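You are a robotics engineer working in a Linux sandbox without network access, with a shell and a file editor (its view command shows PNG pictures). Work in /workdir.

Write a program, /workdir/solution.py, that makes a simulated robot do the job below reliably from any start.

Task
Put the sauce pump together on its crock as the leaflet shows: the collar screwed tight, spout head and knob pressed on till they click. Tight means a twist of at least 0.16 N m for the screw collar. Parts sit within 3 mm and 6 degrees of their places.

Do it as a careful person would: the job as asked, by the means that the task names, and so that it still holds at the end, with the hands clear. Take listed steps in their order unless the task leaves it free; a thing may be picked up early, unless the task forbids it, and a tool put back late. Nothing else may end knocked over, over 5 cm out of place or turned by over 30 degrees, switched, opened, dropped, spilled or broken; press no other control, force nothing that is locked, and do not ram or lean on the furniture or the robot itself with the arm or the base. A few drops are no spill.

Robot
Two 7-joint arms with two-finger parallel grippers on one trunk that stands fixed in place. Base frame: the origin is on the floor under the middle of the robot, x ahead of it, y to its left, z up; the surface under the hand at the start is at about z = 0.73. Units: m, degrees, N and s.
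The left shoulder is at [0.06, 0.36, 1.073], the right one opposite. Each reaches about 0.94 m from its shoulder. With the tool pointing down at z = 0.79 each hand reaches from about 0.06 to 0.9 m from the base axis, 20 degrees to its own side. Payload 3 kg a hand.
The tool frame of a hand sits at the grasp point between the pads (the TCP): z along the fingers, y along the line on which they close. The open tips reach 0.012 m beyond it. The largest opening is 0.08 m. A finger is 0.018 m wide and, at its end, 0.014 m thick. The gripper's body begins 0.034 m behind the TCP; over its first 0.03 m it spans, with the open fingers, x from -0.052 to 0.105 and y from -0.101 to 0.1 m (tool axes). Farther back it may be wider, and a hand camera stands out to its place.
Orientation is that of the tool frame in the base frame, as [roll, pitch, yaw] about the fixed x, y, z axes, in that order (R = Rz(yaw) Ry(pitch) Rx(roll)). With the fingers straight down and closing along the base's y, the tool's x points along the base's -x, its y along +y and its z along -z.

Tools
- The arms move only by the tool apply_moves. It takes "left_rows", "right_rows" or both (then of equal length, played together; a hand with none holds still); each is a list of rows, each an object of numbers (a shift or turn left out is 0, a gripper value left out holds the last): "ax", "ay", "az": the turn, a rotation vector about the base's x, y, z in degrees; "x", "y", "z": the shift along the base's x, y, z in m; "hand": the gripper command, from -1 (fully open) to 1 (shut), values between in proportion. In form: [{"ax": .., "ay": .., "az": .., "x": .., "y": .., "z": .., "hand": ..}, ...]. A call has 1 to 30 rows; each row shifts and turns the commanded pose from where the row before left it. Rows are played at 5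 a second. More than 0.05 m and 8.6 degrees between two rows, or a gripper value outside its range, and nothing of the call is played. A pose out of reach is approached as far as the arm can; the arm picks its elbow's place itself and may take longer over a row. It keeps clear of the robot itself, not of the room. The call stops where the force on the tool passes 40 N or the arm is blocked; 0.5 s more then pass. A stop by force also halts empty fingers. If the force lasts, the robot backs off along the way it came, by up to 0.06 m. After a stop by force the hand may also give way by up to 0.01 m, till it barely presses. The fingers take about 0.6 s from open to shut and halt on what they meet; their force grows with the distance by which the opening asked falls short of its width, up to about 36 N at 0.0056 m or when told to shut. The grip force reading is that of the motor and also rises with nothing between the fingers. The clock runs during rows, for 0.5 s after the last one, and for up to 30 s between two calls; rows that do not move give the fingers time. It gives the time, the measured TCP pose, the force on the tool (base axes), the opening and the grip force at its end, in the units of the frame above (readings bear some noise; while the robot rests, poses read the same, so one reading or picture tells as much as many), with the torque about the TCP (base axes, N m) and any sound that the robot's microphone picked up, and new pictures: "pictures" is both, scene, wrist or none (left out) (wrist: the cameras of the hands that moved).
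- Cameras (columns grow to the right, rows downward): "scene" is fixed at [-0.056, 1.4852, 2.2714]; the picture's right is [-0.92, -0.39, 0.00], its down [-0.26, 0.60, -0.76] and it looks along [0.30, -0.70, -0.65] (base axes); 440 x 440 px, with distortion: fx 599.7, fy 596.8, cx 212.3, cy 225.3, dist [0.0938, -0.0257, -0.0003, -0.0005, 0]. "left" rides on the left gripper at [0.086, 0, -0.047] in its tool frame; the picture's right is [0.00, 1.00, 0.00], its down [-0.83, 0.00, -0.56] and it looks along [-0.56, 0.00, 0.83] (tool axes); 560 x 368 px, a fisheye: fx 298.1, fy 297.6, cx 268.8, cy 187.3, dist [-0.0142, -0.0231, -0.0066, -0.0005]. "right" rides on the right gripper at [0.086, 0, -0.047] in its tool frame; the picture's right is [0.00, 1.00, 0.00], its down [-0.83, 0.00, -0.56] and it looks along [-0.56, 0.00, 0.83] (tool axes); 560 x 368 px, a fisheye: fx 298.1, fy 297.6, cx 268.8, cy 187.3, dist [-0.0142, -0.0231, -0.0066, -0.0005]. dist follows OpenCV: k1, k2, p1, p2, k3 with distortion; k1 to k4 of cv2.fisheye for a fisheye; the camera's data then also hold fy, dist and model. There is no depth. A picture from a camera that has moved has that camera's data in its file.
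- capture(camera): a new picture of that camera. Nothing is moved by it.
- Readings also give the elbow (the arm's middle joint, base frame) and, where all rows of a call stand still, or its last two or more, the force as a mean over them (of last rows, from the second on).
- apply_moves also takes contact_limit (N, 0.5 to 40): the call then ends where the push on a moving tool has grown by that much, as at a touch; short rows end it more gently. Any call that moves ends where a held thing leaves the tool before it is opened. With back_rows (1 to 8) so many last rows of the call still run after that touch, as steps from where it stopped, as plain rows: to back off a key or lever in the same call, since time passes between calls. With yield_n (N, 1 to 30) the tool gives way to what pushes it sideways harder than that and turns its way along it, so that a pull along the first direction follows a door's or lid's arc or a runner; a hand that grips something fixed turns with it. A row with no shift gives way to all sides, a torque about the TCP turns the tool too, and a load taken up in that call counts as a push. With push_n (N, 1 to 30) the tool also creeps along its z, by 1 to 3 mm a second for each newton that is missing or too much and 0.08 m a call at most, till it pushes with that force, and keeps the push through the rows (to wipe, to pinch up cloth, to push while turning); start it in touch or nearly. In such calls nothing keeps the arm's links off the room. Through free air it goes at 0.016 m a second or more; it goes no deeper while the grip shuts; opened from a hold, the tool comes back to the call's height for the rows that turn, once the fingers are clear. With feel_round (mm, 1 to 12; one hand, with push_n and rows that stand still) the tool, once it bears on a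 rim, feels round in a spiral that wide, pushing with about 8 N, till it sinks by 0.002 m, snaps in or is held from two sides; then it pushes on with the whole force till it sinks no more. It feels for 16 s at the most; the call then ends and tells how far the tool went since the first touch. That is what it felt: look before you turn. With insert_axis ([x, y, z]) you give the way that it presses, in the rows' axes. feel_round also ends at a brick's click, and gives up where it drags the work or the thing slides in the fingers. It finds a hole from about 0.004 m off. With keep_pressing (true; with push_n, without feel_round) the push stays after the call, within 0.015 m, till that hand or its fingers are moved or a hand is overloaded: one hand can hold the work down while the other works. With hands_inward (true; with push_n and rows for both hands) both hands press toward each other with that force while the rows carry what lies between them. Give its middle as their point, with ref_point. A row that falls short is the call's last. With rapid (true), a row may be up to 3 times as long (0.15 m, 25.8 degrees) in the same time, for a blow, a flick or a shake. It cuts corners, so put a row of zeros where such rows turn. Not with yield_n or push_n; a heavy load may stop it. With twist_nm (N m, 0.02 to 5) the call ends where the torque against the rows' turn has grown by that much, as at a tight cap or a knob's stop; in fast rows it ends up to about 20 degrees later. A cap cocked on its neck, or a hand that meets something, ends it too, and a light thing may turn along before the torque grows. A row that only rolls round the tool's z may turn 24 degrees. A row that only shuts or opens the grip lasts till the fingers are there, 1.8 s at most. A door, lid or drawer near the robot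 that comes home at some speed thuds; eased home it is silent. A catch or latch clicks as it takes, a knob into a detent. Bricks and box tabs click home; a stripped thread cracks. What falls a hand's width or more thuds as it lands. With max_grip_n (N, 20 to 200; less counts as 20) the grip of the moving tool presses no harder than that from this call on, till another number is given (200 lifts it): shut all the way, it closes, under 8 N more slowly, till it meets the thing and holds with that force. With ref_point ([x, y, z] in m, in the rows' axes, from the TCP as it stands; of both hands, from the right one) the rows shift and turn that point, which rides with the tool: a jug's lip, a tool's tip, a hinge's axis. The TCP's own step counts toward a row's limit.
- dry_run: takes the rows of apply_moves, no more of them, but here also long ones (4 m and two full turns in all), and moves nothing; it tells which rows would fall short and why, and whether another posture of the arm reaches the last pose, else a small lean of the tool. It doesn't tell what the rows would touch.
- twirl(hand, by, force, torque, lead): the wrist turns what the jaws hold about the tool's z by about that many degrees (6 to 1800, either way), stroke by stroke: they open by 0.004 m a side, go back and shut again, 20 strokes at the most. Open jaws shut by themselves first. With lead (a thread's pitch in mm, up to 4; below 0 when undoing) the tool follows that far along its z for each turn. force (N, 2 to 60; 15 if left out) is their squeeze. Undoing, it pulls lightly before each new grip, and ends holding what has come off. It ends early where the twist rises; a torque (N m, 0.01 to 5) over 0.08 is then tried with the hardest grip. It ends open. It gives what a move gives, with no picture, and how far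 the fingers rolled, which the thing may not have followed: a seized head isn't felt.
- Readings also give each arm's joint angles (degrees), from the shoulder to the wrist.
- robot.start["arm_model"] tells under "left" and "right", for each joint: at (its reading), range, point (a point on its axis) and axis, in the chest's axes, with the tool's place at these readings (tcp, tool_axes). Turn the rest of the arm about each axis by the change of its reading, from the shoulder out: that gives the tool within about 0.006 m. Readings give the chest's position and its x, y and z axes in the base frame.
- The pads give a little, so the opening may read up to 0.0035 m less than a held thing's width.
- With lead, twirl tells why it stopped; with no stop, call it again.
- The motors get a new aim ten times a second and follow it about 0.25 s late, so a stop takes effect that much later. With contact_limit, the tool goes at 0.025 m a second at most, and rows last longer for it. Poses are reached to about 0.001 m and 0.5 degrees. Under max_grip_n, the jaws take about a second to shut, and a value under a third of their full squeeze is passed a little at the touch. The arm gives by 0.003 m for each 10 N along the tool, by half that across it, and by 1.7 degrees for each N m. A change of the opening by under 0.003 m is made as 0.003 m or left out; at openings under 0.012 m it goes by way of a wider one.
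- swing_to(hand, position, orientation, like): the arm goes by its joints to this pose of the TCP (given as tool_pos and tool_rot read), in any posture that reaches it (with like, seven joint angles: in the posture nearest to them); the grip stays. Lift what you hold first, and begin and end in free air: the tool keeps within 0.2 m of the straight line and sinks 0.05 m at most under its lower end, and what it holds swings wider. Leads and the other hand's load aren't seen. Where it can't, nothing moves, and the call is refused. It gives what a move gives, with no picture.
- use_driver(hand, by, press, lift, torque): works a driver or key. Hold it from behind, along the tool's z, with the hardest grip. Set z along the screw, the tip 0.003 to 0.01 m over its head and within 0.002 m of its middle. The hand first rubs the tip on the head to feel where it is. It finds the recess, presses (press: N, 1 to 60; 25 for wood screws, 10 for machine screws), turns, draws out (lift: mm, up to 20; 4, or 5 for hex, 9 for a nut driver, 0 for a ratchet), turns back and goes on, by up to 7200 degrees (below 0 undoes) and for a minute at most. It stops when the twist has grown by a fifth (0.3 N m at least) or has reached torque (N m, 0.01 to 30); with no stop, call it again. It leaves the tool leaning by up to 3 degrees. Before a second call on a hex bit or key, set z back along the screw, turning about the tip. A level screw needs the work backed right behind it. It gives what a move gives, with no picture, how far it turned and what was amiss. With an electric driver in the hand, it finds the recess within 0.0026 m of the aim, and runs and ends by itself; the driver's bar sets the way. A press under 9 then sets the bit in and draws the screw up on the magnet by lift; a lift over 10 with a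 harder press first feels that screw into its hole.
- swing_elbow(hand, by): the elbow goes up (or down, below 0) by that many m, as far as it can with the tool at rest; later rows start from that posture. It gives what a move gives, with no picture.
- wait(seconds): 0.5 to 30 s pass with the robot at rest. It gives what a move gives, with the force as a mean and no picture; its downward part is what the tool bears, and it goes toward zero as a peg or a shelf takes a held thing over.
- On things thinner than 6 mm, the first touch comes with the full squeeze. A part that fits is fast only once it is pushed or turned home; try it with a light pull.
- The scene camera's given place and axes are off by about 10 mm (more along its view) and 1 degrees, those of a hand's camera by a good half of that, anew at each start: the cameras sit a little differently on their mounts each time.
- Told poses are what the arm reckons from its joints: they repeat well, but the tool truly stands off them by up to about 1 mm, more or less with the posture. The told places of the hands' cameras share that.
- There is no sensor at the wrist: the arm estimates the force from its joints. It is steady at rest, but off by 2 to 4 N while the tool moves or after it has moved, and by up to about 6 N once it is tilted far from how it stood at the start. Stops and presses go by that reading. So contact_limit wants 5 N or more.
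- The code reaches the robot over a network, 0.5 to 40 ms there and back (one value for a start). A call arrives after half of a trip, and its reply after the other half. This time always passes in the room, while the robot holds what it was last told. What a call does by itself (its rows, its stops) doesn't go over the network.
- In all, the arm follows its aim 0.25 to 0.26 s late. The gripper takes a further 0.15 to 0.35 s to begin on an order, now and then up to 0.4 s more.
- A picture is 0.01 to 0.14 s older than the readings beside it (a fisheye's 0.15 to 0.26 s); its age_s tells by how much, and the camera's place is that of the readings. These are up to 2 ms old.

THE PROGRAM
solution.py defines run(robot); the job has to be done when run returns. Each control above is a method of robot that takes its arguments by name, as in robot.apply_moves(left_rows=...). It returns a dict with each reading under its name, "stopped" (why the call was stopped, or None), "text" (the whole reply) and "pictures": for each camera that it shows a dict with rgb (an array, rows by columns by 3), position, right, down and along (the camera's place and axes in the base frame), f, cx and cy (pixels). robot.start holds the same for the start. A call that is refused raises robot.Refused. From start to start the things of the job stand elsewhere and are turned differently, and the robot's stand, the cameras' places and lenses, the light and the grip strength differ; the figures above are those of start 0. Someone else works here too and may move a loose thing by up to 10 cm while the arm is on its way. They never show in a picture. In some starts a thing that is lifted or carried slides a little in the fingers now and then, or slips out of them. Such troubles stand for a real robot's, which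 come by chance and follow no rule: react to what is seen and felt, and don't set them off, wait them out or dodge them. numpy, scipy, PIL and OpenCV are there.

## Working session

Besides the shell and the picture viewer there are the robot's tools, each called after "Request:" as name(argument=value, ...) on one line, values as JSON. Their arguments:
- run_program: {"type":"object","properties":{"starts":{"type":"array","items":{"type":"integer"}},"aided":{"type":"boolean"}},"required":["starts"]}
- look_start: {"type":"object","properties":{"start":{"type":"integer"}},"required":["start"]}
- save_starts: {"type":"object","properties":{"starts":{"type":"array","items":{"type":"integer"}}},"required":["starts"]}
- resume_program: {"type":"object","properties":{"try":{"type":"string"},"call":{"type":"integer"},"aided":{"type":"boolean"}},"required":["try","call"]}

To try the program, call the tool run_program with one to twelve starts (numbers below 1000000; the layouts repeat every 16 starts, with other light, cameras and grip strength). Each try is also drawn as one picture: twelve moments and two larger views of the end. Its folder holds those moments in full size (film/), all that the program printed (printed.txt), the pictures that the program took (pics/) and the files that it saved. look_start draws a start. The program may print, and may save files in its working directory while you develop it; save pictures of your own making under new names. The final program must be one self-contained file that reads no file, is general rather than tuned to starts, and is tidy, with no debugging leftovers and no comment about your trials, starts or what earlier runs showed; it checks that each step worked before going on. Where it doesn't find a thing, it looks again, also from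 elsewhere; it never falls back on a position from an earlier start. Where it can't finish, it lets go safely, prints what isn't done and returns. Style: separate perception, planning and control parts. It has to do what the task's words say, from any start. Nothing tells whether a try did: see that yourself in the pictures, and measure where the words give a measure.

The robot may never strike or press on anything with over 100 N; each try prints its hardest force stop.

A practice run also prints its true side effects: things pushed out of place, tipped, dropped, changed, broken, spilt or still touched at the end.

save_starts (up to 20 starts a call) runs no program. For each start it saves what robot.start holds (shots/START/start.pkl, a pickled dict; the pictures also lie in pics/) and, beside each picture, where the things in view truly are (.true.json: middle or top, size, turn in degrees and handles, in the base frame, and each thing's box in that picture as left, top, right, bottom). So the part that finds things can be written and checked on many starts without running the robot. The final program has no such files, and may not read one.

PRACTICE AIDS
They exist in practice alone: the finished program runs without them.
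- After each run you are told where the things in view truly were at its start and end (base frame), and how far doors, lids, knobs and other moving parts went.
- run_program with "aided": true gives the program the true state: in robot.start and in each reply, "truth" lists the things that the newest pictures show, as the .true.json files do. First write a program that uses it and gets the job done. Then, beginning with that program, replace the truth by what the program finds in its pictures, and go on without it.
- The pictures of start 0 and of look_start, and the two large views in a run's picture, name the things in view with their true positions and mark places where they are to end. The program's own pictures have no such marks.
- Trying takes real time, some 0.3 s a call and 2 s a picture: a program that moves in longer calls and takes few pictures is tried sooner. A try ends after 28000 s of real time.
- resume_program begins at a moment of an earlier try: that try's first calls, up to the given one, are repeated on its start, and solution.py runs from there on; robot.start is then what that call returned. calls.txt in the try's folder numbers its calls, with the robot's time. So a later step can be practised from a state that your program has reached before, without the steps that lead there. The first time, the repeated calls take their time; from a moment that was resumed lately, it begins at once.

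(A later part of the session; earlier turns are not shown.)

```bash
cd /workdir && ls && wc -l src/*.py && cat build.sh && ls dev runs | head -100
```

```text
__pycache__
build.sh
dev
pics
runs
shots
solution.py
src
start0
view
    38 src/a_head.py
   215 src/b_shapes.py
   280 src/c_perc.py
   344 src/d_find.py
   436 src/e_plan.py
   627 src/f_ctrl.py
    57 src/y_dev.py
     7 src/z_test.py
  2004 total
#!/bin/bash
# usage: build.sh dev|final
cd /workdir
if [ "$1" = final ]; then cat src/[a-x]_*.py | grep -v '# DEV$' > solution.py; else cat src/[a-y]_*.py > solution.py; fi
python -m py_compile solution.py && wc -l solution.py
dev:
base.py
brief.sh
cal.py
cam.py
chk.py
crock.py
crock2.py
dims.py
e1.py
e10.py
e11.py
e12.py
e13.py
e2.py
e3.py
e4.py
e5.py
e6.py
e7.py
e8.py
e9.py
ed.py
fallen.py
handov.py
joints.py
lay.py
lib.py
meas.py
mont.py
q.py
sheet.py
strokes.py
sv.py
synth.py
t1.py
t10.py
t11.py
t12.py
t13.py
t14.py
t15.py
t16.py
t17.py
t18.py
t19.py
t2.py
t20.py
t21.py
t22.py
t23.py
t24.py
t25.py
t26.py
t27.py
t28.py
t29.py
t3.py
t30.py
t31.py
t32.py
t33.py
t34.py
t35.py
t36.py
t37.py
t38.py
t39.py
t4.py
t40.py
t41.py
t42.py
t43.py
t44.py
t45.py
t46.py
t47.py
t48.py
t49.py
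t5.py
t50.py
t51.py
t52.py
t53.py
t54.py
t55.py
t56.py
t6.py
t7.py
t8.py
t9.py
table.py
z_drops.py
z_lifts.py

runs:
002_start0
003_start0
004_start13
005_start13
```

```bash
cd /workdir && cp -r src src_backup_1420 && cat src/a_head.py src/b_shapes.py src/c_perc.py
```

```text
"""Puts the sauce pump together on its crock.

The file has four parts: the shapes of the pump's parts, perception (finding and measuring them in
the wrist pictures), planning (grasps that are in reach and clear of other things) and control
(arm motions and the assembly steps). Units are metres, degrees and newtons, in the base frame.
"""
import contextlib
import copy
import itertools
from dataclasses import dataclass, field, replace
from functools import cached_property
from operator import itemgetter

import cv2
import numpy as np
from scipy import ndimage
from scipy.spatial.transform import Rotation

TABLE = 0.73
UP = np.array([0.0, 0.0, 1.0])


def turn(axis, degrees):
    return Rotation.from_euler(axis, degrees, degrees=True).as_matrix()


def unit(v):
    return v / (np.linalg.norm(v, axis=-1, keepdims=True) + 1e-12)


def heading(v):
    return float(np.degrees(np.arctan2(v[1], v[0])))


def wrap(degrees):
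    return (degrees + 180.0) % 360.0 - 180.0


# ======================================================================================
# Shapes of the parts, each in its own frame: z along its axis, from its underside
# ======================================================================================

@dataclass(frozen=True)
class Shape:
    """A body of revolution, with an optional dome or spout (along x)."""
    name: str
    tubes: tuple = ()       # (inner radius, outer radius, bottom, top)
    dome: tuple = None      # ellipsoid: (radius, height of the middle, half height)
    spout: tuple = ()       # pipes: (radius, start, end)
    tint: tuple = (-0.08, 0.14)     # range of how much redder than the table it looks
    shade: float = 0.0      # how much lighter than the table it looks from afar, as a logarithm
    play: float = 0.001     # how far off the middle of the part below it can sit in the pump
    fallen: tuple = None    # on its side: (lean from upright, height of its underside's middle)
    marks: tuple = None     # (points, tangents) of edges that stand in for the outline

    @property
    def hull(self):
        """Cylinders (radius, bottom, top) that together enclose the body of revolution."""
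        pieces = [tube[1:] for tube in self.tubes]
        if self.dome:
            radius, middle, half = self.dome
            pieces.append((radius, middle - half, middle + half))
        return pieces

    @property
    def radius(self):
        return max(piece[0] for piece in self.hull)

    @property
    def height(self):
        return max(piece[2] for piece in self.hull)

    def hides(self, eye, points, skin=0.0004):
        """Tells for each point whether the tubes lie between it and the eye."""
        ray = eye - points
        a = ray[:, 0] ** 2 + ray[:, 1] ** 2 + 1e-12
        b = points[:, 0] * ray[:, 0] + points[:, 1] * ray[:, 1]
        c = points[:, 0] ** 2 + points[:, 1] ** 2
        rise = np.where(np.abs(ray[:, 2]) < 1e-9, 1e-9, ray[:, 2])
        hidden = np.zeros(len(points), bool)
        for inner, outer, bottom, top in self.tubes:
            t0, t1 = (bottom + skin - points[:, 2]) / rise, (top - skin - points[:, 2]) / rise
            square = b * b - a * (c - (outer - skin) ** 2)
            root = np.sqrt(np.maximum(square, 0.0))
            enter = np.maximum(np.maximum(np.minimum(t0, t1), (-b - root) / a), 0.0)
            leave = np.minimum(np.minimum(np.maximum(t0, t1), (-b + root) / a), 1.0)
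            widest = np.maximum(c + enter * (2 * b + a * enter), c + leave * (2 * b + a * leave))
            hidden |= (square > 0) & (leave > enter) & ((inner == 0) | (widest > (inner + skin) ** 2))
        return hidden

    def outline(self, eye, step, round_only=False):
        """Points and tangents of the edges seen from the eye, about a step apart."""
        if self.marks:
            self.__dict__['_ids'] = np.zeros(len(self.marks[0]), int)  # DEV
            return self.marks
        curves = []
        for inner, outer, bottom, top in self.tubes:
            rims = [(outer, bottom), (outer, top)] + [(inner, bottom), (inner, top)] * (inner > 0)
            curves += [_circle(z * UP, np.diag([r, r, 0.0])[:2], step) for r, z in rims if self._is_rim(r, z)]
            curves += _flanks(bottom * UP, top * UP, outer, eye, step)
        if self.dome:
            curves.append(_dome_edge(*self.dome, eye, step))
        for radius, start, end in () if round_only else self.spout:
            curves += _flanks(np.array(start), np.array(end), radius, eye, step)
        self.__dict__['_ids'] = np.concatenate([np.full(len(c[0]), i) for i, c in enumerate(curves)])  # DEV
        points, tangents = (np.concatenate(column) for column in zip(*curves))
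        seen = ~self.hides(eye, points)
        self.__dict__['_ids'] = self._ids[seen]  # DEV
        return points[seen], tangents[seen]

    def _is_rim(self, r, z, near=0.0003):
        """Tells whether the profile has an outward corner at this radius and height."""
        if self.dome and abs(z - self.dome[1]) < near:
            return False
        corners = itertools.product((r - near, r + near), (z - near, z + near))
        return sum(any(a < x < b and c < y < d for a, b, c, d in self.tubes) for x, y in corners) == 1


def _circle(centre, axes, step):
    count = int(np.clip(2 * np.pi * np.linalg.norm(axes[0]) / step, 8, 120))
    angle = np.linspace(0, 2 * np.pi, count, endpoint=False)
    cos, sin = np.cos(angle)[:, None], np.sin(angle)[:, None]
    return centre + cos * axes[0] + sin * axes[1], unit(cos * axes[1] - sin * axes[0])


def ring(middle, radius, normal):
    first = unit(np.cross(normal, [0.6, 0.64, 0.48]))
    return _circle(middle, radius * np.array([first, np.cross(normal, first)]), 0.004)[0]


def _flanks(start, end, radius, eye, step):
    """The two straight silhouette lines of a cylinder."""
    along = unit(end - start)
    across = eye - start - along * np.dot(eye - start, along)
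    distance = max(np.linalg.norm(across), 1e-6)
    seen_length = np.linalg.norm(end - start) * distance / np.linalg.norm(eye - (start + end) / 2)
    count = int(round(seen_length / step)) if distance > 1.2 * radius else 0
    cos = min(radius / distance, 1.0)
    spine = start + (end - start) * ((np.arange(count) + 0.5) / max(count, 1))[:, None]
    front, side = across / distance, np.cross(along, across / distance)
    return [(spine + radius * (cos * front + sign * np.sqrt(1 - cos ** 2) * side), np.tile(along, (count, 1)))
            for sign in (-1, 1)]


def _dome_edge(radius, middle, half, eye, step):
    scale = np.array([radius, radius, half])
    sight = (eye - middle * UP) / scale
    distance = np.linalg.norm(sight)
    first = unit(np.cross(sight, UP + 1e-4))
    axes = np.array([first, np.cross(sight / distance, first)]) * np.sqrt(1 - distance ** -2) * scale
    return _circle(middle * UP + sight / distance ** 2 * scale, axes, step)


CROCK = Shape("crock", tubes=((0.047, 0.053, 0.008, 0.105), (0.0, 0.053, 0.0045, 0.008)), tint=(0.08, 0.35))
LID = Shape("lid", tubes=((0.017, 0.0538, 0.0082, 0.0092), (0.017, 0.020, 0.0092, 0.0275),
                          (0.043, 0.0455, 0.0, 0.0082)), shade=-0.5, play=0.0017)
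BARREL = Shape("barrel", tubes=((0.0136, 0.016, 0.001, 0.1118), (0.0136, 0.0195, 0.1118, 0.113),
                                (0.0136, 0.016, 0.113, 0.127)), tint=(-0.04, 0.20), shade=-0.25, fallen=(88.2, 0.016))
BALL = Shape("ball", dome=(0.009, 0.009, 0.009))
SPRING = Shape("spring", tubes=((0.0108, 0.0125, 0.0, 0.060),), shade=-0.15, fallen=(90.0, 0.0125))
PLUNGER = Shape("plunger", tubes=((0.0, 0.0125, 0.0015, 0.015), (0.0, 0.006, 0.015, 0.076),
                                  (0.0, 0.0044, 0.076, 0.088)), shade=-0.3, play=0.0014, fallen=(96.5, 0.0145))
COLLAR = Shape("collar", tubes=((0.0063, 0.0247, 0.0013, 0.0348),), shade=-1.2, play=0.0007)
HEAD = Shape("spout head", tubes=((0.0, 0.017, 0.0, 0.026), (0.0, 0.0045, 0.026, 0.034)), shade=0.2,
             spout=((0.004, (0.019, 0.0, 0.0192), (0.072, 0.0, 0.0192)), (0.004, (0.0725, 0.0, 0.0175), (0.078, 0.0, 0.0085))))
KNOB = Shape("knob", tubes=((0.0, 0.0195, 0.0, 0.014),), dome=(0.0195, 0.014, 0.006), tint=(0.15, 0.80), shade=-0.6)
SHAPES = (COLLAR, KNOB, BARREL, LID, HEAD, PLUNGER, SPRING, BALL)    # the most distinct first


@dataclass(eq=False)
class Body:
    """A part at a pose."""
    shape: Shape
    pos: np.ndarray
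    rot: np.ndarray = field(default_factory=lambda: np.eye(3))

    @property
    def axis(self):
        return self.rot[:, 2]

    @property
    def lean(self):
        return float(np.degrees(np.arccos(np.clip(self.axis[2], -1.0, 1.0))))

    @property
    def lies(self):
        return self.lean > 60

    @property
    def middle(self):
        return self.at(self.shape.height / 2)

    @property
    def top(self):
        return max(max(start[2], end[2]) + radius * np.hypot(*unit(end - start)[:2])
                   for start, end, radius in self.cylinders())

    @property
    def heading(self):
        """Where the spout points, or the top end of a part that lies."""
        return heading(self.axis if self.lies else self.rot[:, 0])

    def at(self, height):
        return self.pos + height * self.axis

    def local(self, points):
        return (points - self.pos) @ self.rot

    def outline(self, eye, step, round_only=False):
        points, tangents = self.shape.outline(self.local(eye), step, round_only)
        return self.pos + points @ self.rot.T, tangents @ self.rot.T

    def hides(self, eye, points):
        return self.shape.hides(self.local(eye), self.local(points))

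    def shifted(self, shift):
        return Body(self.shape, self.pos + shift, self.rot)

    def spun(self, degrees):
        return self.turned(turn("z", degrees), self.middle)

    def turned(self, rotation, pivot):
        return Body(self.shape, pivot + rotation @ (self.pos - pivot), rotation @ self.rot)

    def cylinders(self):
        """Cylinders (start, end, radius) that together enclose the body."""
        return ([(self.at(bottom), self.at(top), radius) for radius, bottom, top in self.shape.hull]
                + [(self.pos + self.rot @ start, self.pos + self.rot @ end, radius) for radius, start, end in self.shape.spout])

    def contains(self, points, margin):
        inside = np.zeros(points.shape[:-1], bool)
        for start, end, radius in self.cylinders():
            length, offsets = np.linalg.norm(end - start), points - (start + end) / 2
            along = offsets @ (end - start) / length
            inside |= (np.abs(along) < length / 2 + margin) & ((offsets ** 2).sum(-1) - along ** 2 < (radius + margin) ** 2)
        return inside

    def beads(self):
        """Discs (middle, radius, normal) strung along the axis and the spout, to stand in for the volume."""
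        return [(middle, radius, unit(end - start)) for start, end, radius in self.cylinders()
                for middle in np.linspace(start, end, 2 + int(np.linalg.norm(end - start) / 0.004))]

    def surface(self):
        """Points on the body's outside, a few millimetres apart."""
        return np.concatenate([ring(*bead) for bead in self.beads()])


def on_table(shape, place, degrees=0.0, lying=False):
    """A part that stands or lies with its middle over a place."""
    lean, lift = shape.fallen if lying else (0.0, 0.0)
    body = Body(shape, (TABLE + lift) * UP, turn("ZY", [degrees, lean]))
    return body.shifted((place - body.middle) * [1, 1, 0])

# ======================================================================================
# Perception
# ======================================================================================

PAD_MIDDLE = np.array([0.0, 0.0, 0.005])


def finger_boxes(opening):
    """The two fingers as boxes ((x0, x1), (y0, y1), (z0, z1)) in the tool frame."""
    half = opening / 2
    sizes = ((0.009, 0.015, -0.010, 0.012), (0.010, 0.022, -0.020, -0.010), (0.011, 0.027, -0.034, -0.020))
    return [((-x, x), (sign * half, sign * (half + thick)), (z0, z1))
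            for sign in (-1, 1) for x, thick, z0, z1 in sizes]


@dataclass
class Mount:
    """How a wrist camera truly sits: shift and turn (radians) from its told place, in its own axes."""
    error: np.ndarray = field(default_factory=lambda: np.zeros(6))
    spread: np.ndarray = field(default_factory=lambda: np.array([0.005] * 3 + [0.015] * 3))
    table_hue: np.ndarray = None


class View:
    """One wrist picture, with its camera and the edge field that the shapes are matched against."""

    def __init__(self, picture, mount, tool_pos, tool_rot, opening, load=None):
        self.mount, self.tool_pos, self.tool_rot, self.opening, self.load = mount, tool_pos, tool_rot, opening, load
        self.told_eye = np.array(picture["position"], float)
        self.told_axes = Rotation.from_matrix([picture[k] for k in ("right", "down", "along")]).as_matrix()
        self.focal = np.array([picture["f"], picture["fy"]], np.float32)
        self.centre = np.array([picture["cx"], picture["cy"]], np.float32)
        self.lens = [float(k) for k in picture["dist"]]
        self.rgb = cv2.GaussianBlur(np.asarray(picture["rgb"], np.float32), (0, 0), 0.8)
        self.tone, self.light = np.sqrt(self.rgb + 4), np.log(self.rgb.mean(2) + 8)
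        red, green, blue = np.log(cv2.GaussianBlur(self.rgb, (0, 0), 0.8) + 8).transpose(2, 0, 1)
        self.hue = np.dstack([green - (red + blue) / 2, red - blue])
        gx, gy = (cv2.Scharr(self.tone, -1, *order) / 32 for order in ((1, 0), (0, 1)))
        xx, yy, xy = (cv2.GaussianBlur(p.sum(2), (0, 0), 0.6) for p in (gx * gx, gy * gy, gx * gy))
        self.faint = max(0.10, 2.5 * float(np.sqrt(np.percentile(xx + yy, 30))))
        self.directions = np.dstack([xx - yy, 2 * xy]) / (xx + yy + self.faint ** 2)[..., None]
        self.update()

    def update(self):
        """Takes over the mount's present calibration."""
        self.eye = self.told_eye + self.mount.error[:3] @ self.told_axes
        self.axes = Rotation.from_rotvec(self.mount.error[3:]).as_matrix().T @ self.told_axes
        rows, columns = np.indices(self.rgb.shape[:2])
        usable = (np.hypot(columns - self.centre[0], rows - self.centre[1]) < 280) & (rows < 335)
        usable = np.pad(usable[2:-2, 2:-2], 2).astype(np.uint8)
        margin = 0.001 + self.mount.spread[:3].max()
        for box in finger_boxes(self.opening):
            corners = itertools.product(*[(min(side) - margin, max(side) + margin) for side in box])
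            self.blank(usable, self.tool_pos + np.array(list(corners)) @ self.tool_rot.T)
        self.usable = usable * cv2.erode(self.clear_of([self.load] if self.load else []), np.ones((5, 5)))

    @cached_property
    def green(self):
        """A mask of the pixels that have the table's colour."""
        alike = (np.abs(self.hue - self.mount.table_hue) < [0.04, 0.08]).all(2)
        return (alike & (self.light > np.median(self.light) - 0.8)).astype(np.uint8)

    @cached_property
    def table_light(self):
        return np.median(self.light[self.green > 0] if self.green.any() else self.light)

    def blank(self, mask, points):
        cv2.fillConvexPoly(mask, cv2.convexHull(np.round(self.project(points)).astype(np.int32)), 0)

    def clear_of(self, bodies):
        """A mask of the pixels that none of the bodies covers."""
        mask = np.ones(self.rgb.shape[:2], np.uint8)
        for start, end, radius in itertools.chain.from_iterable(body.cylinders() for body in bodies):
            self.blank(mask, np.vstack([ring(middle, radius, unit(end - start)) for middle in np.linspace(start, end, 4)]))
        return mask

    def project(self, points):
        q = (points - self.eye.astype(points.dtype)) @ self.axes.T.astype(points.dtype)
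        r = np.hypot(q[..., 0], q[..., 1]) + 1e-9
        angle = np.minimum(np.arctan2(r, q[..., 2]), 1.3)
        a2, (k1, k2, k3, k4) = angle * angle, self.lens
        scale = angle * (1 + a2 * (k1 + a2 * (k2 + a2 * (k3 + a2 * k4)))) / r
        return q[..., :2] * scale[..., None] * self.focal + self.centre

    def rays(self, pixels):
        flat = cv2.fisheye.undistortPoints(((pixels - self.centre) / self.focal)[None], np.eye(3), np.array(self.lens))[0]
        return unit(np.insert(flat, 2, 1.0, axis=1)) @ self.axes

    def unmasked(self):
        """The same view with the fingers and what they hold left in."""
        view = copy.copy(self)
        view.usable = np.pad(np.ones_like(self.usable)[2:-2, 2:-2], 2)
        return view

    def slopes(self, points, normals):
        """How many pixels each point moves along its normal for a metre along each of the base's axes."""
        pixels = self.project(points)
        return np.stack([((self.project(points + 1e-5 * e) - pixels) * normals).sum(1) / 1e-5 for e in np.eye(3)], 1)

    def edges_of(self, body, pixels_apart, round_only=False, hiders=()):
        """The body's visible edge points, with their pixels and their normals in the picture."""
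        step = pixels_apart * np.linalg.norm(body.middle - self.eye) / self.focal[0]
        points, tangents = body.outline(self.eye, step, round_only)
        self._ids = body.shape._ids  # DEV
        for other in hiders:
            if other is not body:
                seen = ~other.hides(self.eye, points)
                points, tangents = points[seen], tangents[seen]
                self._ids = self._ids[seen]  # DEV
        pixels = self.project(points)
        along = unit(self.project(points + 1e-4 * tangents) - pixels)
        return points, pixels, along[:, ::-1] * [1, -1]

    def field(self, covered=()):
        """Edge directions and a weight for each pixel, without those that the given bodies cover."""
        usable = self.usable * self.clear_of(covered)
        return np.dstack([self.directions, np.ones_like(usable)]) * usable[..., None]


def sample(image, pixels, mode=cv2.INTER_LINEAR):
    """The image's values at an array of pixels with two leading dimensions; zero outside."""
    return cv2.remap(image, np.ascontiguousarray(pixels, np.float32), None, mode)


def votes(body, views, fields, shifts, pixels_apart=3, round_only=False, hiders=()):
    """Per view and shift of the body: the edge points that the picture bears out, and those it can judge."""
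    agreeing, judged = np.zeros((2, len(views), len(shifts)))
    for i, (view, edge_field) in enumerate(zip(views, fields)):
        points, _, normals = view.edges_of(body, pixels_apart, round_only, hiders)
        if len(points):
            seen = sample(edge_field, view.project((points + shifts[:, None]).astype(np.float32)))
            agreeing[i] = seen[..., 0] @ (normals[:, 0] ** 2 - normals[:, 1] ** 2)
            agreeing[i] += seen[..., 1] @ (2 * normals.prod(1))
            judged[i] = 0.92 * seen[..., 2].sum(1) + 0.08 * len(points)
    return agreeing, judged


def match(body, views, fields=None, shifts=np.zeros((1, 3)), **options):
    """For each shift of the body, how well its edges agree with the pictures (0 to 1)."""
    agreeing, judged = votes(body, views, fields or [view.field() for view in views], shifts, **options)
    return agreeing.sum(0) / (judged.sum(0) + 1)


def scan(body, views, fields, area, slack=0.0, round_only=False, cell=0.003, tile=20):
    """Tries the body all over an area ((x0, x1), (y0, y1)); gives the best places with their scores."""
    body = body.shifted(-body.middle * [1, 1, 0])
    xs, ys = (np.arange(low, high, cell) for low, high in area)
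    agreeing, judged = np.zeros((2, len(views), len(xs), len(ys)))
    for i, j in itertools.product(range(0, len(xs), tile), range(0, len(ys), tile)):
        grid = np.stack(np.meshgrid(xs[i:i + tile], ys[j:j + tile], 0.0, indexing="ij"), -1)[:, :, 0]
        middle = grid.mean((0, 1))
        counts = votes(body.shifted(middle), views, fields, grid.reshape(-1, 3) - middle, 6, round_only)
        for total, count in zip((agreeing, judged), counts):
            total[:, i:i + tile, j:j + tile] = count.reshape(len(views), *grid.shape[:2])
    if slack:
        width = 1 + 2 * round(slack / cell)
        agreeing = ndimage.uniform_filter(ndimage.maximum_filter(agreeing, (1, width, width)), (1, width, width))
    score = agreeing.sum(0) / (judged.sum(0) + 1)
    peaks = np.argwhere(score == ndimage.maximum_filter(score, 7))
    peaks = sorted(peaks, key=lambda peak: -score[tuple(peak)])[:16]
    return [(score[i, j], body.shifted([xs[i], ys[j], 0.0])) for i, j in peaks]


def edge_offsets(view, body, reach, hiders):
    """Searches across the body's edges for the picture's; gives the points, normals and offsets found."""
    points, pixels, normals = view.edges_of(body, 3, hiders=hiders)
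    if not len(points):
        return points, normals, np.zeros(0), 0
    steps = np.arange(-reach - 0.5, reach + 0.6, 0.25)
    lines = pixels[:, None] + steps[:, None] * normals[:, None]
    across, along = 0.6 * normals[:, None], 0.6 * normals[:, None, ::-1] * [1, -1]

    def change(offset):
        ahead, behind = (sample(view.tone, lines + s * offset, cv2.INTER_CUBIC) for s in (1, -1))
        return np.linalg.norm(ahead - behind, axis=2) / 1.2

    slope, skew = change(across), change(along)
    before, here, after = slope[:, :-2], slope[:, 1:-1], slope[:, 2:]
    merit = (here >= before) * (here > after) * (here > view.faint) * (here > 1.5 * skew[:, 1:-1])
    merit = merit * np.sqrt(here) * np.exp(-0.7 * (steps[1:-1] / reach) ** 2)
    pick = (np.arange(len(points)), merit.argmax(1))
    bend = before[pick] - 2 * here[pick] + after[pick] - 1e-9
    offsets = steps[1:-1][pick[1]] + 0.125 * (before[pick] - after[pick]) / bend
    judged = sample(view.usable, lines, cv2.INTER_NEAREST).min(1) > 0
    found = judged & (merit[pick] > 0)
    view._ids = view._ids[found]  # DEV
    return points[found], normals[found], offsets[found], judged.sum()


def quality(body, views, hiders=()):
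    """The share of the body's visible edges that lie sharply on edges of the pictures."""
    results = [edge_offsets(view, body, 2, hiders) for view in views]
    return sum(np.exp(-(r[2] / 1.1) ** 2).sum() for r in results) / (sum(r[3] for r in results) + 10)


def colouring(body, views, hiders=()):
    """How much redder and how much lighter than the table the body looks."""
    values = []
    for view in views:
        points = np.array([middle for middle, _, _ in body.beads()])
        points = points[~np.any([other.hides(view.eye, points) for other in hiders if other is not body]
                                + [np.zeros(len(points), bool)], 0)]
        if len(points):
            pixels = view.project(points)[None]
            seen = sample(view.usable, pixels, cv2.INTER_NEAREST) > 0
            redder = sample(view.hue, pixels)[seen][:, 1] - view.mount.table_hue[1]
            values.extend(zip(redder, sample(view.light, pixels)[seen] - view.table_light))
    return np.median(values, 0) if values else np.zeros(2)


@dataclass
class Unknown:
    """A body to be fitted, with how far it may shift and turn (radians) along the given axes."""
    body: Body
    spread: np.ndarray
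    axes: np.ndarray = field(default_factory=lambda: np.eye(3))
    pivot: np.ndarray = None


def resting(body, lift=0.0003):
    """A body that may slide and spin on its support."""
    spin = 0.3 if body.shape.spout or body.lies else 1e-4
    return Unknown(body, np.array([0.02, 0.02, lift, 1e-4, 1e-4, spin]))


def fit(unknowns, views, reaches, hiders=(), calibrate=False):
    """Moves the bodies, and on request the cameras' mounts, till the edges lie on the pictures'."""
    mounts = list({id(view.mount): view.mount for view in views}.values()) if calibrate else []
    spread = np.concatenate([u.spread for u in unknowns] + [m.spread for m in mounts])
    hiders = [u.body for u in unknowns] + list(hiders)
    pivots = [u.body.pos.copy() if u.pivot is None else u.pivot.copy() for u in unknowns]
    moved = np.zeros(len(spread))
    for reach in reaches:
        blocks, offsets = [], []
        for view, (i, unknown) in itertools.product(views, enumerate(unknowns)):
            points, normals, found, _ = edge_offsets(view, unknown.body, reach, hiders)
            slope = view.slopes(points, normals)
            block = np.zeros((len(points), len(spread)))
            block[:, 6 * i:6 * i + 6] = np.hstack([slope @ unknown.axes,
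                                                   np.cross(points - pivots[i], slope) @ unknown.axes])
            for j, mount in enumerate(mounts, len(unknowns)):
                if mount is view.mount:
                    block[:, 6 * j:6 * j + 6] = -np.hstack([slope @ view.axes.T,
                                                            np.cross(points - view.eye, slope) @ view.axes.T])
            blocks.append(block)
            offsets.append(found)
        jacobian, offsets = np.vstack(blocks), np.concatenate(offsets)
        step = np.zeros(len(spread))
        for _ in range(4):
            weight = 0.5 / (1 + ((offsets - jacobian @ step) / max(0.5, reach / 3)) ** 2)
            information = (jacobian.T * weight) @ jacobian + np.diag(spread ** -2)
            step = np.linalg.solve(information, (jacobian.T * weight) @ offsets - moved / spread ** 2)
        moved += step
        for unknown, pivot, change in zip(unknowns, pivots, step.reshape(-1, 6)):
            shift, rotation = unknown.axes @ change[:3], Rotation.from_rotvec(unknown.axes @ change[3:]).as_matrix()
            after = unknown.body.turned(rotation, pivot).shifted(shift)
            unknown.body.pos, unknown.body.rot = after.pos, after.rot
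            pivot += shift
        for mount, change in zip(mounts, step.reshape(-1, 6)[len(unknowns):]):
            mount.error = mount.error + change
        for view in views if calibrate else ():
            view.update()
    return np.sqrt(np.diag(np.linalg.inv(information))).reshape(-1, 6)


def table_grid(area, cell):
    return np.stack(np.meshgrid(*(np.arange(low, high, cell) for low, high in area), TABLE, indexing="ij"), -1)[:, :, 0]


def learn_table_hue(mount, views):
    """The table's colour as this camera sees it: the commonest in the middle of the work area."""
    grid, hues = table_grid(((0.5, 0.8), (-0.22, 0.22)), 0.006), []
    for view in views:
        if view.mount is mount:
            pixels = view.project(grid)
            fair = (sample(view.usable, pixels, cv2.INTER_NEAREST) > 0) & (sample(view.rgb, pixels).max(2) < 248)
            hues.append(sample(view.hue, pixels)[fair])
    mount.table_hue = np.median(np.vstack(hues), 0)
```

```bash
cd /workdir && cat src/d_find.py
```

```text
WORK_AREA = ((0.42, 0.94), (-0.44, 0.44))
WIDE_AREA = ((0.34, 1.00), (-0.56, 0.56))
CONE = Shape("cone", tubes=((0.017, 0.020, 0.015, 0.027), (0.053, 0.055, 0.0, 0.001)))
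PRESENT, CERTAIN = 0.40, 0.47


def off_colour(body, views, others):
    """How far the body's tint and shade in the pictures are from its shape's."""
    (low, high), (tint, shade) = body.shape.tint, colouring(body, views, others)
    return max(low - tint, tint - high, 0.0), abs(shade - body.shape.shade)


def likeness(body, views, others=()):
    """How much the pictures look like this body at this pose: about 0.3 where it isn't, 0.7 where it is."""
    edges = (match(body, views, hiders=others)[0] + quality(body, views, others)) / 2
    return edges - 1.5 * off_colour(body, views, others)[0]


def columns(bodies):
    """Upright columns (x, y, radius, top) that stand on the table and together cover the bodies."""
    tops = {}
    for middle, radius, normal in itertools.chain.from_iterable(body.beads() for body in bodies):
        key = (round(middle[0], 3), round(middle[1], 3), radius)
        tops[key] = max(tops.get(key, 0.0), middle[2] + radius * np.hypot(*normal[:2]))
    return np.array([key + (top,) for key, top in tops.items()]).reshape(-1, 4)


def gap(points, solids):
    """How far each point is from the nearest of the columns; below zero inside."""
    aside = np.hypot(points[:, :1] - solids[:, 0], points[:, 1:2] - solids[:, 1]) - solids[:, 2]
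    above = points[:, 2:] - solids[:, 3]
    outside = np.hypot(np.maximum(aside, 0.0), np.maximum(above, 0.0))
    return (outside + np.minimum(np.maximum(aside, above), 0.0)).min(1, initial=1.0)


def bare_table(views, bodies, grid):
    """Tells for each point of a grid whether bare table shows there in a fair share of the pictures."""
    bare, seen = np.zeros((2,) + grid.shape[:2])
    for view in views:
        pixels = view.project(grid)
        visible = sample(view.usable * view.clear_of(bodies), pixels, cv2.INTER_NEAREST) > 0
        visible &= unit(view.eye - grid)[..., 2] > 0.45
        bare += visible & (sample(view.green, pixels, cv2.INTER_NEAREST) > 0)
        seen += visible
    return bare >= np.maximum(1, 0.4 * seen)


def oddness(body, views, others):
    """What speaks against a find on the table: a wrong colour, or no bare table round it."""
    around = ring(body.middle * [1, 1, 0] + TABLE * UP, body.shape.radius + 0.012, UP)
    bare = bare_table(views, others + [body], around[None]).mean()
    off_tint, off_shade = off_colour(body, views, others)
    ODD.append((round(bare, 2), round(off_shade, 2)))  # DEV
    return 1.5 * off_tint + max(off_shade - 0.3, 0.0) + max(0.4 - bare, 0.0)


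def find_part(shape, views, others, area, lying=False):
    """The likeliest pose of a part that stands or lies on the table, with its likeness."""
    fields, solids = [view.field(others) for view in views], columns(others)
    peaks = [peak for degrees in (range(0, 180, 5) if lying else [0])
             for peak in scan(on_table(shape, UP, degrees, lying), views, fields, area, round_only=True)]
    peaks = [body for _, body in sorted(peaks, key=itemgetter(0), reverse=True)[:16]]
    found = [(0.0, None)]
    if lying and shape is SPRING:    # alike at both ends: the one nearer to the robot counts as its top
        peaks = [body.spun(180 * (body.axis[0] > 0)) for body in peaks]
    elif lying:
        peaks += [body.spun(180) for body in peaks]
    for body in peaks:
        if shape.spout:
            body = max((body.spun(a) for a in range(0, 360, 5)),
                       key=lambda spun: match(spun, views, fields, pixels_apart=6)[0])
        if lying:
            body = body.shifted(best_shift(body, views, others, 0.015, 0.002))
        fit([resting(body)], views, (3, 2, 1.5), others)
        score = likeness(body, views, others)
        if shape is LID and measure_resting(Body(CONE, body.pos), views, others)[0] > score:
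            continue
        if gap(body.middle[None], solids)[0] > 0.005:
            found.append((score - oddness(body, views, others), body))
            ODD[-1] += (round(score, 2), round(found[-1][0], 2), body.middle[:2].round(2))  # DEV
    trace("cands", shape.name, lying, [round(float(s), 2) for s, _ in sorted(found, key=lambda f: -f[0])[:3]])  # DEV
    return max(found, key=itemgetter(0))


def best_shift(body, views, hiders, radius, cell=0.0015):
    """The level shift within a radius that brings the body's edges best onto the pictures'."""
    steps = np.arange(-radius, radius + cell / 2, cell)
    shifts = np.array([[x, y, 0.0] for x in steps for y in steps])
    score = match(body, views, None, shifts, pixels_apart=5, hiders=hiders)
    return shifts[np.argmax(score - 0.03 * np.linalg.norm(shifts, axis=1) / radius)]


def measure_resting(body, views, others):
    """A closer measurement of a part on the table that is about where it was, with its likeness."""
    tries = [body.shifted(shift) for shift in (0.0, best_shift(body, views, others, 0.009))]
    for found in tries:
        fit([resting(found, 0.0005)], views, (4, 3, 2, 1.5), others)
    return max(((likeness(found, views, others), found) for found in tries), key=itemgetter(0))


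def portrait(body, view):
    """The held part's edges just where this picture shows them, laid onto its surface."""
    view = view.unmasked()
    area = np.zeros_like(view.usable)
    cv2.fillConvexPoly(area, cv2.convexHull(np.round(view.project(body.surface())).astype(np.int32)), 1)
    grey = view.tone.mean(2)
    gx, gy = ((cv2.Scharr(grey, -1, *order) * 10).astype(np.int16) for order in ((1, 0), (0, 1)))
    ridges = cv2.Canny(gx, gy, 400 * view.faint, 600 * view.faint, L2gradient=True) > 0
    rows, columns = np.nonzero(ridges & (cv2.dilate(area, np.ones((7, 7))) * view.usable > 0))
    rows, columns = (index[::1 + len(index) // 900] for index in (rows, columns))
    rays = view.rays(np.stack([columns, rows], 1).astype(float))
    steps = view.eye + np.arange(0.04, 0.23, 0.001)[:, None, None] * rays
    hits, near = body.contains(steps, 0.0006), (steps - view.tool_pos) @ view.tool_rot
    fingers = np.any([np.all((near > np.min(box, 1) - 0.0005) & (near < np.max(box, 1) + 0.0005), -1)
                      for box in finger_boxes(view.opening + 0.003)], 0)
    first = (hits | fingers).argmax(0), np.arange(len(rays))
    angle = np.arctan2(*view.directions[rows, columns].T[::-1]) / 2
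    tangents = np.stack([-np.sin(angle), np.cos(angle)], 1) @ view.axes[:2]
    marks = body.local(steps[first][hits[first]]), (tangents @ body.rot)[hits[first]]
    points, normals, offsets, _ = edge_offsets(view, replace(body, shape=replace(body.shape, marks=marks)), 1, ())
    slopes = view.slopes(points, normals)
    points = points + slopes * (offsets / (slopes ** 2).sum(1))[:, None]
    return replace(body.shape, marks=(body.local(points), unit(np.cross(slopes, points - view.eye)) @ body.rot))


def measure_held(body, looks, view):
    """Measures a part between the fingers, which may have slid or swung there, with the share of edges found."""
    view = view.unmasked()
    pads, edge_field = view.tool_pos + view.tool_rot @ PAD_MIDDLE, [view.field()]
    slides = np.array([[x, 0.0, z] for x in np.arange(-10, 11) for z in np.arange(-6, 21)]) / 1000
    tries = [(1.0, replace(body, shape=looks))]
    for swing in range(-30, 31, 2) if looks.tubes else [0]:
        swung = tries[0][1].turned(view.tool_rot @ turn("y", swing) @ view.tool_rot.T, pads)
        score = match(swung, [view], edge_field, slides @ view.tool_rot.T)
        score -= 5 * np.linalg.norm(slides, axis=1) + 0.003 * abs(swing)
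        tries.append((score.max(), swung.shifted(view.tool_rot @ slides[score.argmax()])))
    results = []
    spread = [0.0005, 0.0002, 0.001, 0.002, 0.02, 0.03 if looks.spout else 1e-4]
    for _, found in sorted(tries, key=itemgetter(0), reverse=True)[:5]:
        found = found.shifted(0.0)
        fit([Unknown(found, np.array(spread), view.tool_rot, pads)], [view], (2, 1.5, 1.5))
        score = quality(found, [view])
        doubt = min(30 * np.linalg.norm(found.pos - body.pos), 0.08)
        results.append((score - doubt, score, replace(found, shape=body.shape)))
    return max(results, key=itemgetter(0))[1:]


def find_label(crock, views, hiders, half_width=47.5):
    """The heading of the crock's dark label, and how clearly its side edges were seen."""
    angles = np.arange(0, 360, 0.5)
    normals = np.stack([np.cos(np.radians(angles)), np.sin(np.radians(angles)), 0 * angles], 1)
    heights = np.array([0.040, 0.044, 0.055, 0.072, 0.074, 0.026, 0.030, 0.084, 0.090])
    wall = crock.pos + (CROCK.radius + 0.0005) * normals + heights[:, None, None] * UP
    dark, steps, weights = np.zeros((3, len(angles)))
    for view in views:
        pixels = view.project(wall)
        seen = sample(view.usable, pixels, cv2.INTER_NEAREST) > 0
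        for other in hiders:
            seen &= ~other.hides(view.eye, wall.reshape(-1, 3)).reshape(seen.shape)
        facing = (unit(view.eye - wall[2]) * normals).sum(1)
        weight = np.clip(facing - 0.15, 0.0, 0.3) / 0.3 * ndimage.minimum_filter1d(seen.all(0), 9, mode="wrap")
        light = sample(view.light, pixels)
        darkness = np.clip(light[5:].mean(0) - light[:5].mean(0), -0.2, 1.2)
        dark += weight * darkness
        steps += weight * 8 * ndimage.gaussian_filter1d(darkness, 3, order=1, mode="wrap")
        weights += weight
    half = int(2 * half_width)
    cover = ndimage.uniform_filter1d((dark - 0.3 * weights) / (weights + 0.2), 2 * half + 1, mode="wrap")
    steps = steps / np.maximum(weights, 1.0)
    edges = np.roll(steps, half) - np.roll(steps, -half)
    near = np.abs(wrap(angles - angles[cover.argmax()])) < 15
    best = np.argmax(np.where(near, edges, -np.inf))
    return float(wrap(angles[best])), float(edges[best])


def bore_sign(shape, barrel, view):
    """How strongly a picture down the barrel shows the ball, as a light disc, or the spring,
    as a ring of glints that covers the barrel's dark floor."""
    circle = unit(ring(np.zeros(3), 0.04, UP))
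    offsets = np.array([[x, y, 0.0] for x, y in itertools.product(np.linspace(-0.0025, 0.0025, 13), repeat=2)])

    def light(height, radius):
        return sample(view.light, view.project(barrel.at(height) + offsets[:, None] + radius * circle))

    if shape is BALL:
        middle = (light(0.004, 0.0148) - light(0.004, 0.0128)).mean(1).argmax()
        return np.median((light(0.012, 0.0058) - light(0.012, 0.0095))[middle])
    glints = np.clip(light(0.084, 0.0115) - np.maximum(light(0.084, 0.0101), light(0.084, 0.0129)), 0.0, 0.3)
    floor = np.median(light(0.004, 0.016) - light(0.004, 0.012), 1)
    return 2 * glints.mean(1).max() - 0.25 * floor.max()


class Clutter:
    """Where the table isn't bare, apart from the pump's parts. Such things are taken to be low at
    their edges and to rise inward, like the leaflets."""
    AREA, CELL, EDGE_HEIGHT = ((0.30, 1.16), (-0.62, 0.62)), 0.004, 0.035

    def __init__(self, views, bodies):
        grid = table_grid(self.AREA, self.CELL)
        free = np.all([bare_table(views, bodies, grid + lift * UP) for lift in (0.0, 0.025)], 0)
        free = ndimage.binary_opening(free, iterations=2)
        free |= (gap(grid.reshape(-1, 3), columns(bodies)) < 0.016).reshape(free.shape)
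        free |= ~ndimage.binary_opening(~free)
        self.room = ndimage.distance_transform_edt(free) * self.CELL
        free |= (np.cumsum(free, 0) == 0) & free.any(0)
        self.edge = (ndimage.distance_transform_edt(free) - ndimage.distance_transform_edt(~free)) * self.CELL

    def lookup(self, values, points):
        cells = (points[:, :2] - [low for low, _ in self.AREA]) / self.CELL
        return ndimage.map_coordinates(values, cells.T, order=1, mode="nearest")

    def nearness(self, points):
        """How far the low points keep from the things, and how deep any point may lie in them."""
        edge, height = self.lookup(self.edge, points), points[:, 2] - TABLE
        depth = np.minimum(self.EDGE_HEIGHT - 1.5 * edge, 0.28) - height
        return edge[height < self.EDGE_HEIGHT].min(initial=1.0), depth[edge < 0].max(initial=0.0)


class Scene:
    """What is known of the table: the pump so far (crock first), the loose parts and the clutter."""

    def __init__(self):
        self.pump, self.loose, self.clutter = [], {}, None
        self.label, self.calibrated = 0.0, False

    def bodies(self, without=None):
        return [body for body in self.pump + list(self.loose.values()) if body.shape is not without]

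    def fitted(self, shape):
        return next(body for body in self.pump if body.shape is shape)

    def has(self, shape):
        return any(body.shape is shape for body in self.pump)

    def whole_pump(self):
        """The round parts of the pump so far as one body."""
        crock = self.pump[0]
        tubes = [(inner, outer, bottom + body.pos[2] - crock.pos[2], top + body.pos[2] - crock.pos[2])
                 for body in self.pump for inner, outer, bottom, top in body.shape.tubes]
        return Body(Shape("pump", tubes=tuple(tubes), tint=(-1.0, 1.0)), crock.pos)

    def calibrate(self, views, bodies, reaches):
        fit([resting(body) for body in bodies], views, reaches, calibrate=True)

    def first_calibration(self, views):
        """Finds the two most distinct parts with the cameras as told, and corrects the mounts by them."""
        mounts, landmarks = {id(view.mount): view.mount for view in views}.values(), []
        for mount in mounts:
            mount.error, mount.spread = Mount().error, Mount().spread
        for view in views:
            view.update()
        for shape in (CROCK, COLLAR):
            fields = [view.field(landmarks) for view in views]
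            landmarks.append(scan(Body(shape, TABLE * UP), views, fields, WORK_AREA, slack=0.009)[0][1])
        self.calibrate(views, landmarks, (12, 10, 8, 6, 4, 3, 2))
        self.pump = landmarks[:1]
        for mount in mounts:
            mount.spread = np.array([0.001] * 3 + [0.004] * 3)
            learn_table_hue(mount, views)
        for view in views:
            view.update()

    def take_stock(self, views, shapes, area, handled=None):
        """Finds the pump and the given loose parts anew in pictures of the whole table; tells if it found all."""
        self.loose = {}
        if not self.calibrated:
            self.first_calibration(views)
        pump_found = self.find_pump(views) > PRESENT
        for shape in (shape for shape in SHAPES if shape in shapes):
            score, body = find_part(shape, views, self.bodies(), area)
            if shape.fallen and self.calibrated and (score < CERTAIN or shape is handled):
                fallen = find_part(shape, views, self.bodies(), area, lying=True)
                score, body = fallen if fallen[0] > score else (score, body)
            if score > PRESENT:
                self.loose[shape] = body
                if not self.calibrated:
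                    self.calibrate(views, self.bodies(), (4, 3, 2, 1.5))
        self.clutter = Clutter(views, self.bodies())
        self.label = find_label(self.pump[0], views, self.loose.values())[0]
        complete = pump_found and len(self.loose) == len(shapes)
        self.calibrated |= complete
        return complete

    def find_pump(self, views):
        """Searches the work area for the pump and measures it; tells its likeness."""
        whole = self.whole_pump()
        _, found = scan(whole, views, [view.field() for view in views], WORK_AREA)[0]
        self.pump = [body.shifted(found.pos - whole.pos) for body in self.pump]
        return self.measure_pump(views)

    def measure_pump(self, views):
        """Measures the pump, which is about where it was, each part from the one below; tells its likeness."""
        hiders, whole = list(self.loose.values()), self.whole_pump()
        whole = whole.shifted(best_shift(whole, views, hiders, 0.009))
        fit([resting(whole, 0.0005)], views, (4, 3), hiders)
        score = likeness(whole, views, hiders)
        if score > PRESENT:
            self.pump = [body.shifted((whole.pos - body.pos) * [1, 1, 0]) for body in self.pump]
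            for i, body in enumerate(self.pump):
                shift = self.off_centre(body, views, hiders + self.pump[:i] + self.pump[i + 1:])
                self.pump[i:] = [upper.shifted(shift) for upper in self.pump[i:]]
        return score

    @staticmethod
    def off_centre(body, views, hiders):
        """How far a part of the pump sits off the middle, within its play; also measures a spout's heading."""
        found = body.shifted(best_shift(body, views, hiders, body.shape.play, body.shape.play / 3))
        spread = [0.0005, 0.0005, 0.0002, 1e-4, 1e-4, 0.1 if body.shape.spout else 1e-4]
        fit([Unknown(found, np.array(spread))], views, (3, 2, 1.5) if body.shape.spout else (1.5, 1.5), hiders)
        shift, body.rot = (found.pos - body.pos) * [1, 1, 0], found.rot
        return unit(shift) * min(np.linalg.norm(shift), body.shape.play)

    def measure_height(self, views):
        """Measures how high the pump's newest part sits, taking it to be centred; also tells its likeness."""
        body, others = self.pump[-1], self.bodies(without=self.pump[-1].shape)
        lifts = np.arange(-0.012, 0.0121, 0.0005)[:, None] * UP
        score = match(body, views, None, lifts, hiders=others) - 5 * np.abs(lifts[:, 2])
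        found = body.shifted(lifts[score.argmax()])
        fit([Unknown(found, np.array([0.0005, 0.0005, 0.003, 1e-4, 1e-4, 1e-4]))], views, (2, 1.5), others)
        return found.pos[2], likeness(found, views, others)

    def measure_spout(self, views):
        """Measures the heading of the spout on the pump."""
        head, others, fields = self.fitted(HEAD), self.bodies(without=HEAD), [view.field() for view in views]
        found = max((head.spun(degrees) for degrees in range(0, 360, 3)),
                    key=lambda spun: match(spun, views, fields, pixels_apart=5, hiders=others)[0])
        fit([Unknown(found, np.array([0.0005, 0.0005, 0.0005, 1e-4, 1e-4, 0.1]))], views, (3, 2, 1.5), others)
        head.rot = found.rot
        return head.heading

    def note_fitted(self, body, views, leeway):
        """Adds a part to the pump if the pictures show it there, at about its height; tells whether they do."""
        before, self.pump = self.pump, self.pump + [body]
        if self.measure_pump(views) > PRESENT:
            if body.shape.spout:
                self.measure_spout(views)
            height, score = self.measure_height(views)
            compare(f"  seated {score:.2f} dz {(height - body.pos[2]) * 1000:.1f}", self.pump[-1])  # DEV
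            if score > CERTAIN and abs(height - body.pos[2]) < leeway:
                return True
        self.pump = before
        return False
```

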